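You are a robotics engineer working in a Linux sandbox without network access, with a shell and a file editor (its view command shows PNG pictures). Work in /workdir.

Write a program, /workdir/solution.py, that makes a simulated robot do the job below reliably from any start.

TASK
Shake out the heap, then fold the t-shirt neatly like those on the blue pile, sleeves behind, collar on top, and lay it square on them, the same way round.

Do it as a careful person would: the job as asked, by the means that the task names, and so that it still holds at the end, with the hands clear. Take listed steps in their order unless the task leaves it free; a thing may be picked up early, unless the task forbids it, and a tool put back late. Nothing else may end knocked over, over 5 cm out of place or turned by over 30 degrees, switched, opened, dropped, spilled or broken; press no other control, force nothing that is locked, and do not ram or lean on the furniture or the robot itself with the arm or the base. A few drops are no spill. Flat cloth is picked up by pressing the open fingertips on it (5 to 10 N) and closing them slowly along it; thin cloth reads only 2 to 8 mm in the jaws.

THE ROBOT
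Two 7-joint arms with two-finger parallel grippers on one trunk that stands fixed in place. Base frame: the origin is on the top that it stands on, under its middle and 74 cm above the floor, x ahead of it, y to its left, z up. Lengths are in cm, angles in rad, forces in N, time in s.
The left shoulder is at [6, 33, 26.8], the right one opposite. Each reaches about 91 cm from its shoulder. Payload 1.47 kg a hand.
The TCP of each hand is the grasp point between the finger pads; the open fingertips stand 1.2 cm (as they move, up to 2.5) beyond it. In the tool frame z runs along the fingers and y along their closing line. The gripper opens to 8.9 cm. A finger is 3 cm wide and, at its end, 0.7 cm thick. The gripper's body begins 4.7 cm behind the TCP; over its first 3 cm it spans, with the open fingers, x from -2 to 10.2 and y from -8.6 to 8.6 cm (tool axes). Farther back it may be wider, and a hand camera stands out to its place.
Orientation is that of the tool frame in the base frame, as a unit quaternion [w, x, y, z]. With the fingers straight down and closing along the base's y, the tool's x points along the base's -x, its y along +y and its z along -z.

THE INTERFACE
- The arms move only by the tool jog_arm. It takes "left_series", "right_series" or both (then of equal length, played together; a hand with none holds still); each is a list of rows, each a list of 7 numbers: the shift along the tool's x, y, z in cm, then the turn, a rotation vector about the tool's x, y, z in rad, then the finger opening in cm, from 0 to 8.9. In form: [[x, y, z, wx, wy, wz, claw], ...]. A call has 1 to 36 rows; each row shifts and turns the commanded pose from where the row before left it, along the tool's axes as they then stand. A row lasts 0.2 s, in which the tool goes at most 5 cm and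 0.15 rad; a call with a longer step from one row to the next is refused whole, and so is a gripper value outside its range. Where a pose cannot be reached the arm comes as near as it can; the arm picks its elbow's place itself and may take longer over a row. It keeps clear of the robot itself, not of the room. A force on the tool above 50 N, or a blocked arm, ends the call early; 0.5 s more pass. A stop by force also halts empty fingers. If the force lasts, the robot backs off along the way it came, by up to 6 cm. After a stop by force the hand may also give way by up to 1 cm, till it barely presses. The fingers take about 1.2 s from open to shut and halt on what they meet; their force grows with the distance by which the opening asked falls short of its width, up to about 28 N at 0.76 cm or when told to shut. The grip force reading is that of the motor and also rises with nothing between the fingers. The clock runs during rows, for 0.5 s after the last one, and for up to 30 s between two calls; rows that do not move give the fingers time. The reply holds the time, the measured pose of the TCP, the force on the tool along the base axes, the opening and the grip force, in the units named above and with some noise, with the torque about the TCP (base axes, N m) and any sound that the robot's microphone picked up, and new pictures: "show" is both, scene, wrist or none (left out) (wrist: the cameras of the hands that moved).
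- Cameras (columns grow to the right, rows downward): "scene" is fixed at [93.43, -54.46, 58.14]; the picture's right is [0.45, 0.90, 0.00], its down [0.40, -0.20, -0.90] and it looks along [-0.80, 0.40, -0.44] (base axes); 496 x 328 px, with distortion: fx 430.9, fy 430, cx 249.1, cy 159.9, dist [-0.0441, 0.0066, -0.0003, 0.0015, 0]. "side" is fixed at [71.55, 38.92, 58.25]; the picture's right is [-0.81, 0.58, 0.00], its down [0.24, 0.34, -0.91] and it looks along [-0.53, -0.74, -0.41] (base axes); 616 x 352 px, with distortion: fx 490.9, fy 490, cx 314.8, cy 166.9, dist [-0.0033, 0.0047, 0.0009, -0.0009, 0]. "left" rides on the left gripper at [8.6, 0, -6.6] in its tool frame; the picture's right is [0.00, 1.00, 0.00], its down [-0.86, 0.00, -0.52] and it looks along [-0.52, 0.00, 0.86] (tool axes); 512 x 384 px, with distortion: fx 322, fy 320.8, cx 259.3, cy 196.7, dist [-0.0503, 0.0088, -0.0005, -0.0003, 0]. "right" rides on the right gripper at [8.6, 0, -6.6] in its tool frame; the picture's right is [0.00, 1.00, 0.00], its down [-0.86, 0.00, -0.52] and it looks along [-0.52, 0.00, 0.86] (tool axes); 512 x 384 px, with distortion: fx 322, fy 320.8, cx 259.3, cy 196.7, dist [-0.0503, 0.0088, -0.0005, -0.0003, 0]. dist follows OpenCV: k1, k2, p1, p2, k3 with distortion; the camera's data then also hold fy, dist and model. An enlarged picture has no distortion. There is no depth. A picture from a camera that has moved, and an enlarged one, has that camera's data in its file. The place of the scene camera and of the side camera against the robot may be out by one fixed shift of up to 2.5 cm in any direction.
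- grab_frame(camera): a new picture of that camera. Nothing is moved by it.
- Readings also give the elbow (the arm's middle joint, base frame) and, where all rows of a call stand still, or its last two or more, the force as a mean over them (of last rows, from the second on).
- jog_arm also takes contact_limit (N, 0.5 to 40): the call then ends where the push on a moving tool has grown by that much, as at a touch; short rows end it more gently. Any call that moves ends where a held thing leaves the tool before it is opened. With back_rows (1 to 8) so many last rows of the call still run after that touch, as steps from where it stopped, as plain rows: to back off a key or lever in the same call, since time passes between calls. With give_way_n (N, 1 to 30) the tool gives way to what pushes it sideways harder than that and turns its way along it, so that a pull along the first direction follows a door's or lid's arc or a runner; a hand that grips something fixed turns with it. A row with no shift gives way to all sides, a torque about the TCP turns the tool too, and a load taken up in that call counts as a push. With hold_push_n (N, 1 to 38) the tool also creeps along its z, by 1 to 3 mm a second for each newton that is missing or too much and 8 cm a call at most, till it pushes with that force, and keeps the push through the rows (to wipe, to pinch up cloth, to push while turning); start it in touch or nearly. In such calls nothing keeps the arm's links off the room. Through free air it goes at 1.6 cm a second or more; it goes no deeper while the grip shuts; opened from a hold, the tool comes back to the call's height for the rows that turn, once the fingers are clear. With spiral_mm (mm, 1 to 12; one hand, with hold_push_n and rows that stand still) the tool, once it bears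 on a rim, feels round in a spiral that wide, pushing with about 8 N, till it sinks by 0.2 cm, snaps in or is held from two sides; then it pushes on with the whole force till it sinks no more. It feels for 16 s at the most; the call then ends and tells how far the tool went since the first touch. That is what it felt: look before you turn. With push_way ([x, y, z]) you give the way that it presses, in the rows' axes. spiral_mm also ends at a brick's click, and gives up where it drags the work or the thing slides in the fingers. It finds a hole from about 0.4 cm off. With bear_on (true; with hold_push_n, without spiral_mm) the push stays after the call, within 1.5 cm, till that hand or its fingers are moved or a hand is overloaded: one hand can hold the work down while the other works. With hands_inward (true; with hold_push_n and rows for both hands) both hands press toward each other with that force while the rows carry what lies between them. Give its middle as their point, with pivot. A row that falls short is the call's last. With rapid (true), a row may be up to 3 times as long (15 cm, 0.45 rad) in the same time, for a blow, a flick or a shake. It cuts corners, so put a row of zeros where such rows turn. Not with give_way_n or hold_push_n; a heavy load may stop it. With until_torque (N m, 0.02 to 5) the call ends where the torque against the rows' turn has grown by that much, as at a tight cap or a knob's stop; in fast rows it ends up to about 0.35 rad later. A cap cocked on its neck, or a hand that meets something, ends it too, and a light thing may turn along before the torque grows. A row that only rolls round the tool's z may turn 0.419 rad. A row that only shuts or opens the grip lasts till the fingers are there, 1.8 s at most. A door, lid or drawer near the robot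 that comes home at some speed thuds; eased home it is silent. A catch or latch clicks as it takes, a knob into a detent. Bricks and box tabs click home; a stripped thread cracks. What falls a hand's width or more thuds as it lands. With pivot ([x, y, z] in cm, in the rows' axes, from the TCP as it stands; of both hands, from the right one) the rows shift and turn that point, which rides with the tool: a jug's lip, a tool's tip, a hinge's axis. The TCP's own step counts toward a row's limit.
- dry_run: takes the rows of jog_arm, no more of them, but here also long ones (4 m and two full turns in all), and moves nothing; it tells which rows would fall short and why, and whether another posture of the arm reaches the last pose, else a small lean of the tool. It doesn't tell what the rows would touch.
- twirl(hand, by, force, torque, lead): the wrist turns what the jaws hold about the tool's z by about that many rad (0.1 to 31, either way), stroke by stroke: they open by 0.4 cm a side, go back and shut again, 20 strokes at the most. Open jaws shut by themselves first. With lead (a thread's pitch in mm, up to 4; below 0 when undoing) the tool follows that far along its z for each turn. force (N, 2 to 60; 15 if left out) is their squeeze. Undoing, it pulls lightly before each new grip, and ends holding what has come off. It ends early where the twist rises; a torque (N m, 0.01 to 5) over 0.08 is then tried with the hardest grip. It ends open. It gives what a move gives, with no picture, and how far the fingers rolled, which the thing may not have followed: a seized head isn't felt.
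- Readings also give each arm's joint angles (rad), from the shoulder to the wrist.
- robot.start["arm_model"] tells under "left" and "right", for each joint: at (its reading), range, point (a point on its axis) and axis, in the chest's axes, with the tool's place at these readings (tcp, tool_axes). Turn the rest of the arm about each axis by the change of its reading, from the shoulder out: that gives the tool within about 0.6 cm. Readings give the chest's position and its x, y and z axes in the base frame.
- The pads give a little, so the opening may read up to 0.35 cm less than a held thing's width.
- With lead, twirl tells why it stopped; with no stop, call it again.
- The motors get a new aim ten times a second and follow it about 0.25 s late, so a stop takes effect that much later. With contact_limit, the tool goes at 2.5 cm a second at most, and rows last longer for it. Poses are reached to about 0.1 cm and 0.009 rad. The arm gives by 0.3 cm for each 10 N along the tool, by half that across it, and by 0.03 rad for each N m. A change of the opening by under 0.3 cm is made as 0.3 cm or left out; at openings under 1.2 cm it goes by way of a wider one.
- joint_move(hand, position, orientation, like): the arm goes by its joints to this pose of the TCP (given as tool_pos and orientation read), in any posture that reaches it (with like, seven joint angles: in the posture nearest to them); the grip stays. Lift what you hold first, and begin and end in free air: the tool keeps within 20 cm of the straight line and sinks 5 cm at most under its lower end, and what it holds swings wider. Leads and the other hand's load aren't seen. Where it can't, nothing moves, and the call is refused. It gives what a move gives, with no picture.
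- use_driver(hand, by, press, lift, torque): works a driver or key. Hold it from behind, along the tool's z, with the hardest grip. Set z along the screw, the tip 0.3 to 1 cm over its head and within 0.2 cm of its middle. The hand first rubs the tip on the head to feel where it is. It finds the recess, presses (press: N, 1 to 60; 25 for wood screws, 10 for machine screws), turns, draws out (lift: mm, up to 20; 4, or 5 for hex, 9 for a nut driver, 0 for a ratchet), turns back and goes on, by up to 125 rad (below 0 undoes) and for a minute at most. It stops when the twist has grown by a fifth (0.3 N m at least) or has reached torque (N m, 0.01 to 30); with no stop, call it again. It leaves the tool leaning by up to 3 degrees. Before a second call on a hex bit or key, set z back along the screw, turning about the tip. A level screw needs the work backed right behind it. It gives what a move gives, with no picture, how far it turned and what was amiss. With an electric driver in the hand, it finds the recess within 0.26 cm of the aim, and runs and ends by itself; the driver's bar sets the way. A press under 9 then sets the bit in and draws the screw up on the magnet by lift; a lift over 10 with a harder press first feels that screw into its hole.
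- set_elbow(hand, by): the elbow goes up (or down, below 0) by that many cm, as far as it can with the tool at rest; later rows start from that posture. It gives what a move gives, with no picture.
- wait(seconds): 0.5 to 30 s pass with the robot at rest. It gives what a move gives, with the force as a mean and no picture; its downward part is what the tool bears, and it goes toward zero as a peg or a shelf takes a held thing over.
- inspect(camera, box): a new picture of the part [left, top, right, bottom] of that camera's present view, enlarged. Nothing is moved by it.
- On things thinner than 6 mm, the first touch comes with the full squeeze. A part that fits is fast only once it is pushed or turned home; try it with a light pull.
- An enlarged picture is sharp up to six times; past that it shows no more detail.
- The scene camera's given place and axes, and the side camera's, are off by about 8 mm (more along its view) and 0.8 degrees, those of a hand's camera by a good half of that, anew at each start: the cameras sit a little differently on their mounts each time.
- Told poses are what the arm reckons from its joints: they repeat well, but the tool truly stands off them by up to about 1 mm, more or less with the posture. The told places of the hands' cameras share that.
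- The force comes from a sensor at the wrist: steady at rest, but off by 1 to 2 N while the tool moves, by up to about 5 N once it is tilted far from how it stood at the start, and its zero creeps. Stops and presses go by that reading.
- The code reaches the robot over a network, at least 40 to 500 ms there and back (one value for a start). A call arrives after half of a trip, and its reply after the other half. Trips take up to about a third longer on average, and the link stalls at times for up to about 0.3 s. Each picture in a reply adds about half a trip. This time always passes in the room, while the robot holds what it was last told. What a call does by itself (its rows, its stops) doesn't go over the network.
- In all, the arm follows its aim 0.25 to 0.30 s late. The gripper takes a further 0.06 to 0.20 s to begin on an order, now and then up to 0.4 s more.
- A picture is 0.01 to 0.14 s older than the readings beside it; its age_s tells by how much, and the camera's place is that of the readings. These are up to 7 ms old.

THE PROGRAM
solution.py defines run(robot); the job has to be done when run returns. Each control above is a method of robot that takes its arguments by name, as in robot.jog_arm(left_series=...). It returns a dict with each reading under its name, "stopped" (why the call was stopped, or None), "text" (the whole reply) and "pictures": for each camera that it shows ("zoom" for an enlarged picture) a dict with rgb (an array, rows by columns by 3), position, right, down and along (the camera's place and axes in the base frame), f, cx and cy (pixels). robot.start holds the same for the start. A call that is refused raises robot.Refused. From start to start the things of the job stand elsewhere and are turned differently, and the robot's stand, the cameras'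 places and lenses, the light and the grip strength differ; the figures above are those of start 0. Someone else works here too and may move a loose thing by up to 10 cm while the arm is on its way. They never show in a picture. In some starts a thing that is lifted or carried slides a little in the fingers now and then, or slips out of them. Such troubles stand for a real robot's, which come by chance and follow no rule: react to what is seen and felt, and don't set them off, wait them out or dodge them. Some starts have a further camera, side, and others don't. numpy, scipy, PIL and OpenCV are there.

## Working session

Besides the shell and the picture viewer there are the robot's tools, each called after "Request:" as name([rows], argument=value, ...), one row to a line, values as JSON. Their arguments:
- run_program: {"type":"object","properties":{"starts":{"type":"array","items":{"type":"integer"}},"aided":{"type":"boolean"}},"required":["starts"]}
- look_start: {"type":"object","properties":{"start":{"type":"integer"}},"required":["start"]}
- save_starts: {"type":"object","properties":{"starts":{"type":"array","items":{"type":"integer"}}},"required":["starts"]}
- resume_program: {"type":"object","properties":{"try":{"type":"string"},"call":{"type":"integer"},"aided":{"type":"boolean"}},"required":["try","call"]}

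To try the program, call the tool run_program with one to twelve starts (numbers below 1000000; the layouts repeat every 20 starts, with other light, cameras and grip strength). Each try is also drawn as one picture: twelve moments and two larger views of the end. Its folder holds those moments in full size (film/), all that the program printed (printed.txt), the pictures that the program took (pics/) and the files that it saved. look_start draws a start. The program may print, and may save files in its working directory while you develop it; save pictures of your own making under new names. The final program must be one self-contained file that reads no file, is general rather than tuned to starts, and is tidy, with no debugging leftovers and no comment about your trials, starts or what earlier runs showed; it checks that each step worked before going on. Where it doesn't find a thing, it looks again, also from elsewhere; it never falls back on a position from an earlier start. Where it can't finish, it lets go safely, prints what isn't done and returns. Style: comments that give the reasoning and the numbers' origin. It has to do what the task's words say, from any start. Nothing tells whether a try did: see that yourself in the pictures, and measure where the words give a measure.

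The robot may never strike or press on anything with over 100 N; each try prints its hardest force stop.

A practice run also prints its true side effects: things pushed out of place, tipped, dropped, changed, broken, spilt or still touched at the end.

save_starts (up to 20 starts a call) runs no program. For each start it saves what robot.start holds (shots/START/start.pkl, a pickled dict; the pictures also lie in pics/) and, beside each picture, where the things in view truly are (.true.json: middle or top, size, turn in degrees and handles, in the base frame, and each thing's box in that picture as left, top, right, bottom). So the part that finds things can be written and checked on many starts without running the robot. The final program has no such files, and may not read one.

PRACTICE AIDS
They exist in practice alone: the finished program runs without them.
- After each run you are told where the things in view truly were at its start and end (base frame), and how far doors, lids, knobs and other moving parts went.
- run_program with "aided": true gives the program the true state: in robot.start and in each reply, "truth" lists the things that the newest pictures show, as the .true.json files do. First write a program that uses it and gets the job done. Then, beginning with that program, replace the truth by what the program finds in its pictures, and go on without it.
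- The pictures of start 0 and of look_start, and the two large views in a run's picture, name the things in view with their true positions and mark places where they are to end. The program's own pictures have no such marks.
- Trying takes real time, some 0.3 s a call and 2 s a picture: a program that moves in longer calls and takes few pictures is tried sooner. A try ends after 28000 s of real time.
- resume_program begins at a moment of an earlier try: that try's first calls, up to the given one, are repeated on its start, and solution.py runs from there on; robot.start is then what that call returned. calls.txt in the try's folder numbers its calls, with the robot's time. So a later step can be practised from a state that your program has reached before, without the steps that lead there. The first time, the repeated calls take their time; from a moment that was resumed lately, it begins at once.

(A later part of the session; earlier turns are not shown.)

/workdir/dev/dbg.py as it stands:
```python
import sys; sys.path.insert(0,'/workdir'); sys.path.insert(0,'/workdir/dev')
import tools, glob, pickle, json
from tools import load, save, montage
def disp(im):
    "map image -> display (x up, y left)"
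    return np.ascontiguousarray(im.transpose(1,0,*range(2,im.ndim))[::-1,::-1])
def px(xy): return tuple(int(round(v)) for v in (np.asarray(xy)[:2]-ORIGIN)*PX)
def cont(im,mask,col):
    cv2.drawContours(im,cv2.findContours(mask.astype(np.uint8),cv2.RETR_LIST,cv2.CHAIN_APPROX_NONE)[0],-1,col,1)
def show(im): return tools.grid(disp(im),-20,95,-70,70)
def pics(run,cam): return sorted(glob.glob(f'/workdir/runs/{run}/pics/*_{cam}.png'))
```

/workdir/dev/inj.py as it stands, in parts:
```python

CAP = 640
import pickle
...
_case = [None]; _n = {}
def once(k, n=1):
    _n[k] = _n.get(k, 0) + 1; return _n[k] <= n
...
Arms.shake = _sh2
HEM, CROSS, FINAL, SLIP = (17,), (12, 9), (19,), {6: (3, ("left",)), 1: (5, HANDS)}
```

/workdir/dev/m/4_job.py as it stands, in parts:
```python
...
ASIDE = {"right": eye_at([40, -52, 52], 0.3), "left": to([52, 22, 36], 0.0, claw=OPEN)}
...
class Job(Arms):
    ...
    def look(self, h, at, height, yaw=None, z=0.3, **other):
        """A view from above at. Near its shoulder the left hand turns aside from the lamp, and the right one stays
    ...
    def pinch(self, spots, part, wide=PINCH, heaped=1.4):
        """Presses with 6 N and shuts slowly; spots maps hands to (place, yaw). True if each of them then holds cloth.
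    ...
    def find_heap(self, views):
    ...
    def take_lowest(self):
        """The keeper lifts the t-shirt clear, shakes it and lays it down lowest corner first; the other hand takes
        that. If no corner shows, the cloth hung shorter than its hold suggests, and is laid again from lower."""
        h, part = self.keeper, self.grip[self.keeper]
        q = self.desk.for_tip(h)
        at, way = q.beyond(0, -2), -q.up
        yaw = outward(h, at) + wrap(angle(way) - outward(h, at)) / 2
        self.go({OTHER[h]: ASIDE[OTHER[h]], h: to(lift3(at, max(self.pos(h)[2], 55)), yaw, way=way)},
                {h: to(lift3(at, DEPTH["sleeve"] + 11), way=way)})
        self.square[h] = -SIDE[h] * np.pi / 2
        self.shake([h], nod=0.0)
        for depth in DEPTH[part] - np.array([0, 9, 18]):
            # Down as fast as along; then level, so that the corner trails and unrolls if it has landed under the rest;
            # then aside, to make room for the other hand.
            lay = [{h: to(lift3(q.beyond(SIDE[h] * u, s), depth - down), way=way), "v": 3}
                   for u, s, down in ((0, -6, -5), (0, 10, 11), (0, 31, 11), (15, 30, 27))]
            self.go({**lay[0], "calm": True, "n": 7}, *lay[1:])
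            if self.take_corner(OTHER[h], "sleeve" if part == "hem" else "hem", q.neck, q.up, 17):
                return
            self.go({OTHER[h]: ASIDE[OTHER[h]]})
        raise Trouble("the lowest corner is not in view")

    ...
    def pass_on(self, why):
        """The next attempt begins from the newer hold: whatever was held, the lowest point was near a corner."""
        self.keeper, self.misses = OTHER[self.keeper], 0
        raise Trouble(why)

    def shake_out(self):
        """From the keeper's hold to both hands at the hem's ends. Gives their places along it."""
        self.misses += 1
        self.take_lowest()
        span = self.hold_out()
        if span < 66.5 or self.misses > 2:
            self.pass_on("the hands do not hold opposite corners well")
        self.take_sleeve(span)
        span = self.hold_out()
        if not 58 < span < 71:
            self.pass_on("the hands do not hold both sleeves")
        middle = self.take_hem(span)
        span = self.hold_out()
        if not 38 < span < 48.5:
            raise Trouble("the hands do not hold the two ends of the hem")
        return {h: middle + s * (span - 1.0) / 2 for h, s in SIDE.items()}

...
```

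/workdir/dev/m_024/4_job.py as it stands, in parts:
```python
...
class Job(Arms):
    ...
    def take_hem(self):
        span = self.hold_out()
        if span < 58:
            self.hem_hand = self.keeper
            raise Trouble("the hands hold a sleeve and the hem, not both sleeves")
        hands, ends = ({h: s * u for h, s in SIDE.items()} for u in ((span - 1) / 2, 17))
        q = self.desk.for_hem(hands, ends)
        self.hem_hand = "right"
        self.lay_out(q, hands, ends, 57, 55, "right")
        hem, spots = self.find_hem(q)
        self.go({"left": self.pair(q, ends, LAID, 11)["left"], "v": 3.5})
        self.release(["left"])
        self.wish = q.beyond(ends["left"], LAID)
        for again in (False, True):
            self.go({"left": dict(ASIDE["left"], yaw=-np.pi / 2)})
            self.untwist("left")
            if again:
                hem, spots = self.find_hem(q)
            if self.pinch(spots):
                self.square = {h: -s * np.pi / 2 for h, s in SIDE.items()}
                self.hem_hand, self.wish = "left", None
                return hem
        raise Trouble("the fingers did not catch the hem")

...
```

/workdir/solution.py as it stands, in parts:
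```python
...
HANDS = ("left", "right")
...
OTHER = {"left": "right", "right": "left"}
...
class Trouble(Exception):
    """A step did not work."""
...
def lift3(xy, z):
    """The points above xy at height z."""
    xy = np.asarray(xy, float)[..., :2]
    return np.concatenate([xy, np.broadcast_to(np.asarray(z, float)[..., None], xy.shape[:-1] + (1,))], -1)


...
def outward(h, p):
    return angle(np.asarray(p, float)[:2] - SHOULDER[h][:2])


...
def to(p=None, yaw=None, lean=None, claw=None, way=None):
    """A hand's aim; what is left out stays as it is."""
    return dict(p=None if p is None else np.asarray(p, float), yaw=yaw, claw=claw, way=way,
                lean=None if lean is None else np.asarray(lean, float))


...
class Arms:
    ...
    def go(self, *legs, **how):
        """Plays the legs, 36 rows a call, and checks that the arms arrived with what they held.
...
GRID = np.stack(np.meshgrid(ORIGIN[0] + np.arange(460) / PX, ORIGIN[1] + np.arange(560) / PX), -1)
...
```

```bash
cd /workdir/dev; python3 - <<'E'
p='m/4_job.py'; s=open(p).read()
s=s.replace("((0, -6, -5), (0, 10, 11), (0, 31, 11), (15, 30, 27))","((0, -4, -5), (0, 12, 11), (0, 32, 11), (15, 31, 27))").replace("if not 58 < span < 71:","if span < 58:")
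open(p,'w').write(s)
i=open('inj.py').read()
i=i.replace("CAP = 640","CAP = 410").replace("HEM, CROSS, FINAL, SLIP = (17,), (12, 9), (19,), {6: (3, (\"left\",)), 1: (5, HANDS)}","HEM, CROSS, FINAL, SLIP = (19, 6), (12, 9), (), {}")
i+='''
_tt = Job.take_from_table
def _tt2(self, views):
    c = _case[0]
    if c in (19, 1) and once("first"):
        h = "left" if c == 19 else "right"; cloth = self.find_heap(views); p = GRID[cloth].mean(0)
        self.go({OTHER[h]: ASIDE[OTHER[h]]}); self.look(h, p, 52)
        self.pinch({h: (p, outward(h, p))}, "body", heaped=6.0); self.keeper = h; self.go({h: to(lift3(p, 25))}); return
    if c == 17 and once("first"):
        self.keeper = "right"; _tt(self, views); self.crossed = self.keeper == "right"; return
    _tt(self, views)
Job.take_from_table = _tt2
_tsl = Job.take_sleeve
def _tsl2(self, span):
    if _case[0] == 6 and once("pass"): self.pass_on("INJECT pass")
    _tsl(self, span)
Job.take_sleeve = _tsl2
_tf = Job.take_fold_line
def _tf2(self, hands):
    if _case[0] in (17, 1) and once("drop"):
        self.keeper = "left" if _case[0] == 17 else "right"; raise Trouble("INJECT one hand at the hem")
    return _tf(self, hands)
Job.take_fold_line = _tf2
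'''
open('inj2.py','w').write(i)
E
./mk; for m in "" R; do M=$m python3 mock2.py 12 9 17 2>&1 | cut -c1-170 & done; wait; ./mk tail.py inj2.py; python3 -c "import ast;ast.parse(open('/workdir/solution.py').read())"
```

```text
12
   67 31 attempt/lay_on_pile/call ik 0.0 0.0 pan 30 gap 13 pole 23 dq 0.19 j7 1.0 [60 22 55] [37 20 55]
   69 9 attempt/lay_on_pile/call ik 0.0 0.0 pan 49 gap 12 pole 25 dq 0.17 j7 0.8 [61  9 25] [37 10 25]
   calls 73 t 231
9
   calls 73 t 231
17
   calls 73 t 230
12
   66 31 attempt/lay_on_pile/call ik 0.0 0.0 pan 30 gap 13 pole 23 dq 0.19 j7 1.0 [60 22 55] [37 20 55]
   68 9 attempt/lay_on_pile/call ik 0.0 0.0 pan 49 gap 12 pole 25 dq 0.17 j7 0.8 [61  9 25] [37 10 25]
Done: the t-shirt lies folded on the pile.
   calls 72 t 227
9
   13 34 attempt/shake_out/take_lowest/call ik 118.9 0 pan 24 gap 36 pole 13 dq 3.36 j7 3.0 [ 66 -10  50] [ 36 -53  42]
   18 20 attempt/shake_out/hold_out/call ik 33.8 0.0 pan 33 gap 27 pole 16 dq 0.35 j7 3.0 [ 32 -15  68] [ 30 -51  68]
   19 36 attempt/shake_out/hold_out/stretch/call ik 39.6 0.0 pan 24 gap 36 pole 17 dq 0.30 j7 3.0 [33  2 68] [ 29 -68  68]
   20 8 attempt/shake_out/hold_out/shake/call ik 43.5 0.0 pan 123 gap 55 pole 31 dq 0.21 j7 3.0 [33  2 68] [ 29 -68  68]
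   21 16 attempt/shake_out/take_sleeve/lay_out/glide/call ik 65.6 0.0 pan 12 gap 55 pole 31 dq 0.30 j7 3.0 [26 18 56] [ 26 -51  56]
   22 25 attempt/shake_out/take_sleeve/lay_out/call ik 65.0 0.0 pan 114 gap 30 pole 32 dq 0.48 j7 3.0 [55 18 18] [ 57 -25  11]
   28 21 attempt/shake_out/hold_out/call ik 43.0 0.0 pan 33 gap 29 pole 17 dq 0.30 j7 3.0 [ 32 -15  68] [ 30 -51  68]
   29 36 attempt/shake_out/hold_out/stretch/call ik 38.1 0.0 pan 27 gap 36 pole 18 dq 0.48 j7 3.0 [33 -1 68] [ 29 -65  68]
   30 8 attempt/shake_out/hold_out/shake/call ik 41.8 0.0 pan 126 gap 50 pole 29 dq 0.21 j7 3.0 [33 -1 68] [ 29 -65  68]
   31 15 attempt/shake_out/take_hem/lay_out/glide/call ik 58.1 0.0 pan 14 gap 50 pole 29 dq 0.09 j7 3.0 [22 16 61] [ 31 -46  61]
   32 21 attempt/shake_out/take_hem/lay_out/call ik 64.1 0.0 pan 113 gap 27 pole 31 dq 0.56 j7 3.0 [49  5 32] [ 56 -28  11]
   35 7 attempt/shake_out/take_hem/call ik 33.8 0 pan 37 gap 25 pole 23 dq 0.34 j7 3.0 [51  6 11] [ 31 -14  40]
   36 5 attempt/shake_out/take_hem/release/call ik 109.7 0 pan -7 gap 52 pole 23 dq 0.83 j7 3.0 [51  6 23] [ 31 -14  40]
   37 5 attempt/shake_out/take_hem/call ik 118.8 0 pan 109 gap 56 pole 23 dq 2.02 j7 2.0 [52 22 36] [ 31 -14  40]
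   38 17 attempt/shake_out/take_hem/pinch/call ik 124.2 0.0 pan 5 gap 57 pole 24 dq 1.04 j7 3.0 [27  6  7] [ 33 -36   7]
   39 9 attempt/shake_out/take_hem/pinch/call ik 106.2 0.0 pan 20 gap 66 pole 33 dq 0.10 j7 3.0 [27  6  3] [ 33 -36   3]
   40 5 attempt/shake_out/take_hem/pinch/call ik 105.5 0.0 pan 120 gap 66 pole 33 dq 0.02 j7 3.0 [27  6  3] [ 33 -36   3]
   41 20 attempt/shake_out/hold_out/call ik 120.6 0.0 pan 6 gap 66 pole 33 dq 0.68 j7 3.0 [ 32 -15  68] [ 30 -51  68]
   42 36 attempt/shake_out/hold_out/stretch/call ik 127.4 0.0 pan 2 gap 66 pole 33 dq 1.02 j7 3.0 [ 33 -11  68] [ 29 -55  68]
   43 8 attempt/shake_out/hold_out/shake/call ik 121.7 0.0 pan 4 gap 65 pole 31 dq 0.29 j7 3.0 [ 33 -11  68] [ 29 -55  68]
   44 15 attempt/take_fold_line/glide/call ik 120.0 0.0 pan 1 gap 40 pole 8 dq 0.99 j7 3.0 [22 12 70] [ 28 -30  70]
   45 33 attempt/take_fold_line/call ik 47.5 0.0 pan 114 gap 15 pole 6 dq 1.02 j7 3.0 [65 18  8] [ 71 -24   8]
   50 12 attempt/take_fold_line/call ik 12.1 0 pan 32 gap 29 pole 33 dq 0.30 j7 2.0 [58  9 18] [ 46 -27   3]
   51 9 attempt/take_fold_line/pinch/call ik 9.1 0 pan 26 gap 25 pole 32 dq 0.51 j7 2.2 [40 14  7] [ 46 -27   3]
   52 9 attempt/take_fold_line/pinch/call ik 9.8 0 pan 127 gap 24 pole 32 dq 0.01 j7 2.2 [40 14  3] [ 46 -27   3]
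   53 5 attempt/take_fold_line/pinch/call ik 9.8 0 pan 129 gap 24 pole 32 dq 0.00 j7 2.2 [40 14  3] [ 46 -27   3]
   54 16 attempt/cross_fold/call ik 41.8 0.0 pan 26 gap 15 pole 25 dq 0.46 j7 2.7 [28 12 54] [ 34 -28  54]
   55 4 attempt/cross_fold/stretch/call ik 38.1 0.0 pan 28 gap 20 pole 27 dq 0.28 j7 2.6 [28 13 54] [ 34 -29  54]
   56 8 attempt/cross_fold/shake/call ik 43.7 0.0 pan 126 gap 13 pole 27 dq 0.17 j7 2.7 [28 13 54] [ 34 -29  54]
   57 15 attempt/cross_fold/glide/call ik 39.5 0.0 pan 127 gap 17 pole 21 dq 0.36 j7 2.7 [32 15 41] [ 11 -20  41]
   58 19 attempt/cross_fold/call ik 37.3 0.0 pan 28 gap 23 pole 21 dq 0.56 j7 1.8 [59  0  8] [ 38 -36   8]
   59 16 attempt/cross_fold/call ik 15.1 0.0 pan 141 gap 24 pole 31 dq 0.30 j7 1.6 [64 -3  7] [ 43 -39   3]
   60 5 attempt/cross_fold/release/call ik 15.1 0.0 pan 41 gap 26 pole 31 dq 0.30 j7 1.6 [64 -3 19] [ 43 -39  15]
   61 24 attempt/find_pile_again/look/call ik 73.3 0.0 pan 20 gap 24 pole 4 dq 0.92 j7 3.0 [54 -6 42] [ 36 -53  42]
   62 6 attempt/take_side/look/call ik 72.9 0 pan 119 gap 25 pole 2 dq 0.08 j7 3.0 [ 31 -17  42] [ 36 -53  42]
   63 15 attempt/take_side/pinch/call ik 71.5 0.0 pan 20 gap 25 pole 9 dq 0.20 j7 3.0 [ 24 -20   7] [ 45 -32   7]
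   64 9 attempt/take_side/pinch/call ik 61.5 0.0 pan 122 gap 36 pole 8 dq 0.08 j7 2.2 [ 24 -20   3] [ 45 -32   3]
   65 8 attempt/take_side/pinch/call ik 61.6 0.0 pan 124 gap 36 pole 8 dq 0.02 j7 2.1 [ 24 -20   3] [ 45 -32   3]
   66 31 attempt/lay_on_pile/call ik 61.2 0.0 pan 20 gap 12 pole 3 dq 1.38 j7 3.0 [44 -2 55] [ 63 -19  55]
   67 29 attempt/lay_on_pile/call ik 67.3 0.0 pan 31 gap 14 pole 7 dq 0.35 j7 3.0 [42 -7  6] [ 59 -23   6]
   68 9 attempt/lay_on_pile/call ik 54.5 0.0 pan 138 gap 10 pole 7 dq 0.16 j7 3.0 [ 39 -10  25] [ 57 -26  25]
   69 15 attempt/lay_on_pile/call ik 44.4 0.0 pan 39 gap 11 pole 14 dq 0.30 j7 3.0 [ 39 -10  37] [ 36 -53  42]
   70 14 attempt/lies_neatly/look/call ik 73.3 0 pan 20 gap 30 pole 4 dq 0.92 j7 3.0 [54 -6 42] [ 36 -53  42]
   71 11 attempt/lies_neatly/look/call ik 72.7 0.0 pan 118 gap 30 pole 2 dq 0.95 j7 3.0 [52 22 36] [ 67 -18  32]
Done: the t-shirt lies folded on the pile.
   calls 72 t 229
17
   13 34 attempt/shake_out/take_lowest/call ik 0.8 0 pan 24 gap 37 pole 13 dq 0.80 j7 1.5 [66 -9 50] [ 36 -53  42]
Done: the t-shirt lies folded on the pile.
   calls 72 t 226
```

```bash
cd /workdir/dev; sed -i 's/((0, -4, -5), (0, 12, 11), (0, 32, 11), (15, 31, 27))/((0, -4, -5), (0, 12, 11), (11, 30, 12), (17, 27, 28))/' m/4_job.py; ./mk; for s in 12 9 17 0 4 14; do python3 mock2.py $s 2>&1 | cut -c1-170 | head -6 & done; wait; ./mk tail.py inj2.py
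```

```text
4
Done: the t-shirt lies folded on the pile.
   calls 72 t 226
14
Done: the t-shirt lies folded on the pile.
   calls 72 t 226
9
   13 30 attempt/shake_out/take_lowest/call ik 0.0 0 pan 24 gap 36 pole 13 dq 0.14 j7 1.3 [62 -8 49] [ 36 -53  42]
Done: the t-shirt lies folded on the pile.
   calls 72 t 228
17
   13 30 attempt/shake_out/take_lowest/call ik 0.0 0 pan 24 gap 37 pole 13 dq 0.12 j7 1.2 [62 -7 49] [ 36 -53  42]
Done: the t-shirt lies folded on the pile.
   calls 72 t 225
0
Done: the t-shirt lies folded on the pile.
   calls 72 t 227
12
   66 31 attempt/lay_on_pile/call ik 0.0 0.0 pan 30 gap 13 pole 23 dq 0.19 j7 1.0 [60 22 55] [37 20 55]
   68 9 attempt/lay_on_pile/call ik 0.0 0.0 pan 49 gap 12 pole 25 dq 0.17 j7 0.8 [61  9 25] [37 10 25]
Done: the t-shirt lies folded on the pile.
   calls 72 t 226
```

Request:
run_program(starts=[12,9,19,17,6,1], aided=true)

```text
start 12: the program ran to its end; ended at 413 s after 132 calls; force stops 0; side effects: cook tee is still touched; picture: runs/035_start12/film.png
truly, at the start (base frame, cm): blue t-shirt middle [46.7, -12.5, 4.4], its own corners (two of the hem, then the upper outer ends) [[56.1, -12.7, 0.5], [45.4, -14.3, 0.2], [56.0, -0.6, 1.2], [52.9, -19.2, 0.1]], the middle of its top edge [36.0, -8.2, 0.4], 12% lying open; folded blue t-shirt middle [45.0, 27.0, 2.9], turned 87.0 degrees; folded blue t-shirt middle [43.4, 27.1, 0.9], turned 84.0 degrees
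truly, at the end (base frame, cm): blue t-shirt middle [61.9, -5.1, 7.4], its own corners (two of the hem, then the upper outer ends) [[56.6, -12.3, 3.1], [57.7, 4.3, 16.7], [60.6, 3.0, 26.9], [59.9, -16.1, 1.2]], the middle of its top edge [58.6, -4.2, 2.5], 14% lying open; folded blue t-shirt middle [45.0, 27.6, 2.9], turned 84.0 degrees; folded blue t-shirt middle [43.4, 27.7, 0.9], turned 82.0 degrees

start 9: the program ran to its end; ended at 412 s after 128 calls; force stops 0; side effects: cook tee is still touched; picture: runs/035_start9/film.png
truly, at the start (base frame, cm): blue t-shirt middle [34.1, -31.6, 4.4], its own corners (two of the hem, then the upper outer ends) [[42.2, -36.5, 0.5], [32.1, -32.5, 0.2], [48.2, -26.1, 1.2], [36.0, -40.5, 0.1]], the middle of its top edge [27.1, -22.3, 0.4], 12% lying open; folded blue t-shirt middle [55.9, -2.3, 2.9], turned 47.0 degrees; folded blue t-shirt middle [54.3, -1.6, 0.9], turned 45.0 degrees
truly, at the end (base frame, cm): blue t-shirt middle [34.2, -24.7, 56.6], its own corners (two of the hem, then the upper outer ends) [[38.6, -21.1, 48.4], [34.4, -18.8, 81.5], [35.7, -23.5, 48.7], [40.8, -31.2, 24.8]], the middle of its top edge [25.4, -22.3, 33.9], 7% lying open

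start 19: the program ran to its end; ended at 411 s after 134 calls; force stops 0; side effects: cook tee is still touched; picture: runs/035_start19/film.png
truly, at the start (base frame, cm): blue t-shirt middle [36.5, -9.2, 4.4], its own corners (two of the hem, then the upper outer ends) [[45.7, -7.3, 0.5], [35.6, -11.2, 0.2], [43.1, 4.5, 1.2], [43.9, -14.4, 0.1]], the middle of its top edge [25.1, -7.1, 0.4], 12% lying open; folded blue t-shirt middle [42.2, 28.8, 2.9], turned 91.0 degrees; folded blue t-shirt middle [40.5, 28.3, 0.9], turned 89.0 degrees
truly, at the end (base frame, cm): blue t-shirt middle [59.3, -2.7, 8.4], its own corners (two of the hem, then the upper outer ends) [[64.4, 1.3, 47.8], [62.0, 11.6, 3.0], [37.6, -13.9, 0.2], [67.1, 1.6, -7.8]], the middle of its top edge [54.3, -11.8, 2.2], 15% lying open; folded blue t-shirt middle [40.5, 28.3, 0.9], turned 89.0 degrees; folded blue t-shirt middle [42.2, 28.9, 2.9], turned 91.0 degrees

start 17: the program ran to its end; ended at 410 s after 124 calls; force stops 0; side effects: cook tee is still touched; picture: runs/035_start17/film.png
truly, at the start (base frame, cm): blue t-shirt middle [25.1, -27.6, 4.4], its own corners (two of the hem, then the upper outer ends) [[33.7, -31.6, 0.5], [23.2, -28.7, 0.2], [38.5, -20.4, 1.2], [28.1, -36.3, 0.1]], the middle of its top edge [17.1, -19.3, 0.4], 12% lying open; folded blue t-shirt middle [53.1, 0.7, 2.9], turned 49.0 degrees; folded blue t-shirt middle [51.4, 1.1, 0.9], turned 46.0 degrees
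truly, at the end (base frame, cm): blue t-shirt middle [58.9, -15.5, 8.0], its own corners (two of the hem, then the upper outer ends) [[69.7, -13.4, -3.1], [61.6, -9.0, 34.5], [57.9, -10.3, 4.0], [47.8, -23.3, 0.1]], the middle of its top edge [43.5, -15.5, 0.1], 19% lying open; folded blue t-shirt middle [51.4, 1.1, 0.9], turned 46.0 degrees; folded blue t-shirt middle [53.1, 0.7, 2.9], turned 49.0 degrees

start 6: the program ran to its end; ended at 411 s after 161 calls; force stops 0; side effects: cook tee on the floor; picture: runs/035_start6/film.png
truly, at the start (base frame, cm): blue t-shirt middle [38.6, -10.3, 4.4], its own corners (two of the hem, then the upper outer ends) [[48.0, -9.0, 0.5], [37.7, -12.3, 0.2], [46.1, 2.9, 1.2], [45.8, -16.0, 0.1]], the middle of its top edge [27.4, -7.6, 0.4], 12% lying open; folded blue t-shirt middle [42.3, 28.5, 2.9], turned 90.0 degrees; folded blue t-shirt middle [40.6, 28.2, 0.9], turned 87.0 degrees
truly, at the end (base frame, cm): blue t-shirt middle [35.5, -52.7, -71.6], its own corners (two of the hem, then the upper outer ends) [[39.6, -72.3, -73.8], [46.5, -42.7, -73.8], [41.3, -71.1, -72.9], [42.5, -29.3, -71.5]], the middle of its top edge [25.7, -58.0, -72.4], 26% lying open; folded blue t-shirt middle [42.3, 28.5, 2.9], turned 90.0 degrees; folded blue t-shirt middle [40.6, 28.2, 0.9], turned 87.0 degrees

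start 1: the program ran to its end; ended at 418 s after 120 calls; force stops 0; side effects: cook tee is still touched; picture: runs/035_start1/film.png
truly, at the start (base frame, cm): blue t-shirt middle [46.9, -10.2, 4.4], its own corners (two of the hem, then the upper outer ends) [[56.3, -9.4, 0.5], [45.8, -12.1, 0.2], [55.1, 2.6, 1.2], [53.7, -16.3, 0.1]], the middle of its top edge [35.8, -6.8, 0.4], 12% lying open; folded blue t-shirt middle [42.9, 27.2, 2.9], turned 89.0 degrees; folded blue t-shirt middle [41.2, 27.0, 0.9], turned 86.0 degrees
truly, at the end (base frame, cm): blue t-shirt middle [63.8, -33.8, 4.2], its own corners (two of the hem, then the upper outer ends) [[66.5, -36.2, -14.9], [61.0, -41.1, 13.4], [61.7, -32.3, 5.6], [68.1, -43.3, -26.5]], the middle of its top edge [64.5, -23.4, -6.2], 9% lying open; folded blue t-shirt middle [42.9, 27.2, 2.9], turned 89.0 degrees; folded blue t-shirt middle [41.2, 27.0, 0.9], turned 86.0 degrees
```

```bash
cd /workdir; python3 tl2.py 035 12 9 19 17 6 1 | cut -c1-220; for s in 12 19 9 6 17 1; do echo $s $(grep -E "\] T " runs/035_start$s/log.txt | sed -E 's/^\[t ([0-9.]+) w [0-9]+\] T (.).*/\1\2/'); done
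```

```text
== 12

  38 sleeve l 0.64 @[54, -1] S02 H012 (l:S03) (l:S03) 
  82 hem r 0.44 @[38, -7] H03 S115 span 71.3 (l:S03) 
  123 sleeve r 0.48 @[31, -21] S12 span 65.7 (l:S03) 
  178 hem l 0.36 @[40, 7] H13 r 0.40 @[35, -34] H04 span 45.2 
  216 body r 0.28 @[44, -34] H012 S114 
  228 body l 0.40 @[44, 6] H17 
  !! 260 INJECT cross. 
  286 sleeve r 0.44 @[33, -24] S13 H09 (r:S11) (r:S11) (r:S12) 
  336 hem l 0.68 @[39, -24] S02 H110 span 62.7 
  !! 351 the hands do not hold opposite corners w (l:S03 H110) (l:S03 H110) (l:S03 H112) (l:S03 H112) (l:S03 H114)
== 9

  35 sleeve l 0.60 @[46, -25] S02 H012 (l:S03) 
  70 hem r 0.60 @[39, -15] H02 span 71.7 (l:S04) 
  115 sleeve r 0.39 @[27, -22] S12 H113 span 64.0 (l:S04) 
  166 hem l 0.39 @[29, 11] H14 r 0.36 @[32, -28] H03 span 44.7 
  200 body r 0.39 @[46, -25] S111 
  216 body l 0.24 @[41, 15] H114 
  !! 249 INJECT cross. 
  281 sleeve r 0.36 @[20, -13] N8 H016 (r:N9) (r:N9) (r:N9) (r:N9) 
  !! 339 the lowest corner is not in view. (r:N9) (r:N10) (r:N10) 
  387 hem l 0.48 @[31, -31] H15 H014 span 66.1 
  !! 402 the hands do not hold opposite corners w
== 19

  38 body l 0.73 @[35, -9] H12 N10 (l:-) (l:-) (l:-) (l:-) (l:-) 
  105 hem r 0.31 @[51, -14] S02 N5 span 42.3 
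  !! 114 the hands do not hold opposite corners w (r:S04) (r:S04) (r:S03) 
  169 sleeve l 0.67 @[39, -23] S17 H114 span 68.5 (l:S17) 
  212 sleeve r 0.64 @[23, -25] H12 span 69.5 (l:S18) 
  !! 242 the hem does not lie straight and as lon (l:S17) 
  274 hem r 0.31 @[50, -12] H12 span 76.1 (l:S17) 
  316 sleeve r 0.48 @[26, -23] S02 H015 span 70.2 (l:S18) 
  !! 357 the fingers did not catch the hem. 
  385 hem l 0.39 @[40, 11] H03 (l:H04)
== 17

  34 sleeve r 0.53 @[37, -19] S02 H013 (r:S02) 
  64 hem l 0.53 @[40, -23] H03 span 76.2 (l:H02) 
  108 sleeve r 0.42 @[23, -20] S13 H110 span 53.5 
  !! 121 the hands do not hold both sleeves. (r:S14) (r:S14) (r:S14) 
  175 hem l 0.19 @[37, -20] H15 S013 span 77.2 
  !! 194 the cloth slipped out of the fingers. (r:S14) (r:S14) (r:S14) 
  249 hem l 0.49 @[32, -16] H17 S012 span 71.3 (r:S14) 
  299 sleeve l 0.46 @[20, -8] S04 H015 span 70.0 (l:S05) 
  349 hem l 0.57 @[29, 10] H15 r 0.34 @[36, -28] H05 span 44.4 
  !! 360 INJECT one hand at the hem. (l:H15) (l:H15) (l:H15)
== 6

  40 sleeve l 0.64 @[44, 2] S02 H012 (l:S03) (l:S03) (l:S03) 
  98 hem r 0.44 @[36, -12] H05 S114 span 70.9 
  !! 115 INJECT pass. 
  !! 117 the cloth slipped out of the fingers. 
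  !! 142 the t-shirt is not in view. 
  !! 167 the t-shirt is not in view. 
  !! 189 the t-shirt is not in view. 
  !! 215 the t-shirt is not in view. 
  !! 239 the t-shirt is not in view. 
  !! 264 the t-shirt is not in view. 
  !! 286 the t-shirt is not in view. 
  !! 312 the t-shirt is not in view. 
  !! 334 the t-shirt is not in view. 
  !! 360 the t-shirt is not in view. 
  !! 384 the t-shirt is not in view. 
  !! 410 the t-shirt is not in view.
== 1

  46 body r 0.60 @[47, -9] H13 H09 (r:-) (r:-) (r:-) (r:-) (r:-) 
  127 hem l 0.47 @[44, -19] S01 N8 span 39.2 
  !! 138 the hands do not hold opposite corners w (l:S03) (l:S03) (l:S03) 
  193 sleeve r 0.36 @[34, -16] H03 span 80.5 (r:H04) 
  244 sleeve l 0.31 @[26, -14] - span 60.7 (l:-) 
  !! 275 the hem does not lie straight and as lon (l:-) (l:-) (l:-) (l:-) (l:-) 
  358 hem r 0.36 @[46, -13] S07 H19 span 59.0 
  !! 372 the hands do not hold opposite corners w (r:-) (r:-)
12 9.3l 9.3r 11.9l 24.1l 57.2r 73.4r 114.2r 158.0r 257.1l 260.4l 267.8l 267.8r 273.3r 308.2l 309.8l 326.3l 373.6r 375.3r 391.1r 393.4r 409.4r
19 9.1l 9.1r 12.3l 24.6l 57.0r 58.4r 75.4r 77.6r 94.6r 137.7l 139.2l 155.2l 201.3r 241.9r 264.2r 307.1r 346.4r 357.1r 366.5l 366.5r 370.7l 404.8r
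9 8.6l 8.6r 11.6l 24.4l 53.3r 101.4r 145.1r 246.5l 248.9l 258.9l 258.9r 265.3r 302.7l 304.2l 320.1l 335.9l 357.9l 359.4l 376.7l
6 9.8l 9.8r 14.1l 29.0l 61.5r 64.6r 83.4r 129.9l 129.9r 154.8l 154.8r 176.8l 176.8r 202.6l 202.6r 226.0l 226.0r 252.1l 252.1r 273.6l 273.6r 299.4l 299.4r 322.3l 322.3r 347.9l 347.9r 371.2l 371.2r 397.6l 397.6r
17 8.8l 8.8r 11.8l 23.5r 53.1l 97.9r 145.6l 147.4l 164.5l 219.2l 221.0l 238.1l 283.4l 330.8r 383.5r 386.1r 403.9r
1 9.9l 9.9r 14.1l 28.4r 70.3l 72.8l 91.0l 93.4l 112.4l 162.2r 164.5r 182.2r 231.4l 275.2r 301.2r 304.4r 323.5r 326.1r 346.1r 399.1l 401.6l
```

```bash
cd /workdir/dev; python3 sn.py 5 320 035 12:57.2,73.4,308.2,326.3,373.6,391.1,409.4 6:61.5,83.4 9:53.3,302.7,320.1,335.9,376.7 19:137.7,155.2,264.2,404.8 17:53.1,145.6,164.5,238.1,383.5,403.9 1:182.2 2>&1; grep -E "INJECT pass|slipped" -B1 ../runs/035_start6/log.txt ../runs/035_start17/log.txt | cut -c1-220
```

```text
../runs/035_start6/log.txt-[t 111.9 w 760] span 70.9 | l [33, 17, 68] o0.48 r [33, -54, 68] o0.36 q3 -0.4 -0.5
../runs/035_start6/log.txt:[t 115.1 w 790] At 115 s Starting again: INJECT pass. | l [33, 17, 68] o0.48 r [33, -54, 68] o0.36 q3 -0.4 -0.5
../runs/035_start6/log.txt:[t 117.1 w 816] At 117 s Starting again: the cloth slipped out of the fingers. | l [33, 17, 69] o3.96 r [33, -54, 68] o0.00 q3 -0.3 -0.5
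--
../runs/035_start17/log.txt-[t 190.5 w 1554] span 77.2 | l [36, 7, 67] o0.15 r [25, -69, 68] o0.34 q3 0.2 -0.7
../runs/035_start17/log.txt:[t 193.6 w 1572] At 194 s Starting again: the cloth slipped out of the fingers. | l [36, 7, 67] o0.08 r [25, -69, 68] o0.34 q3 0.2 -0.7
```

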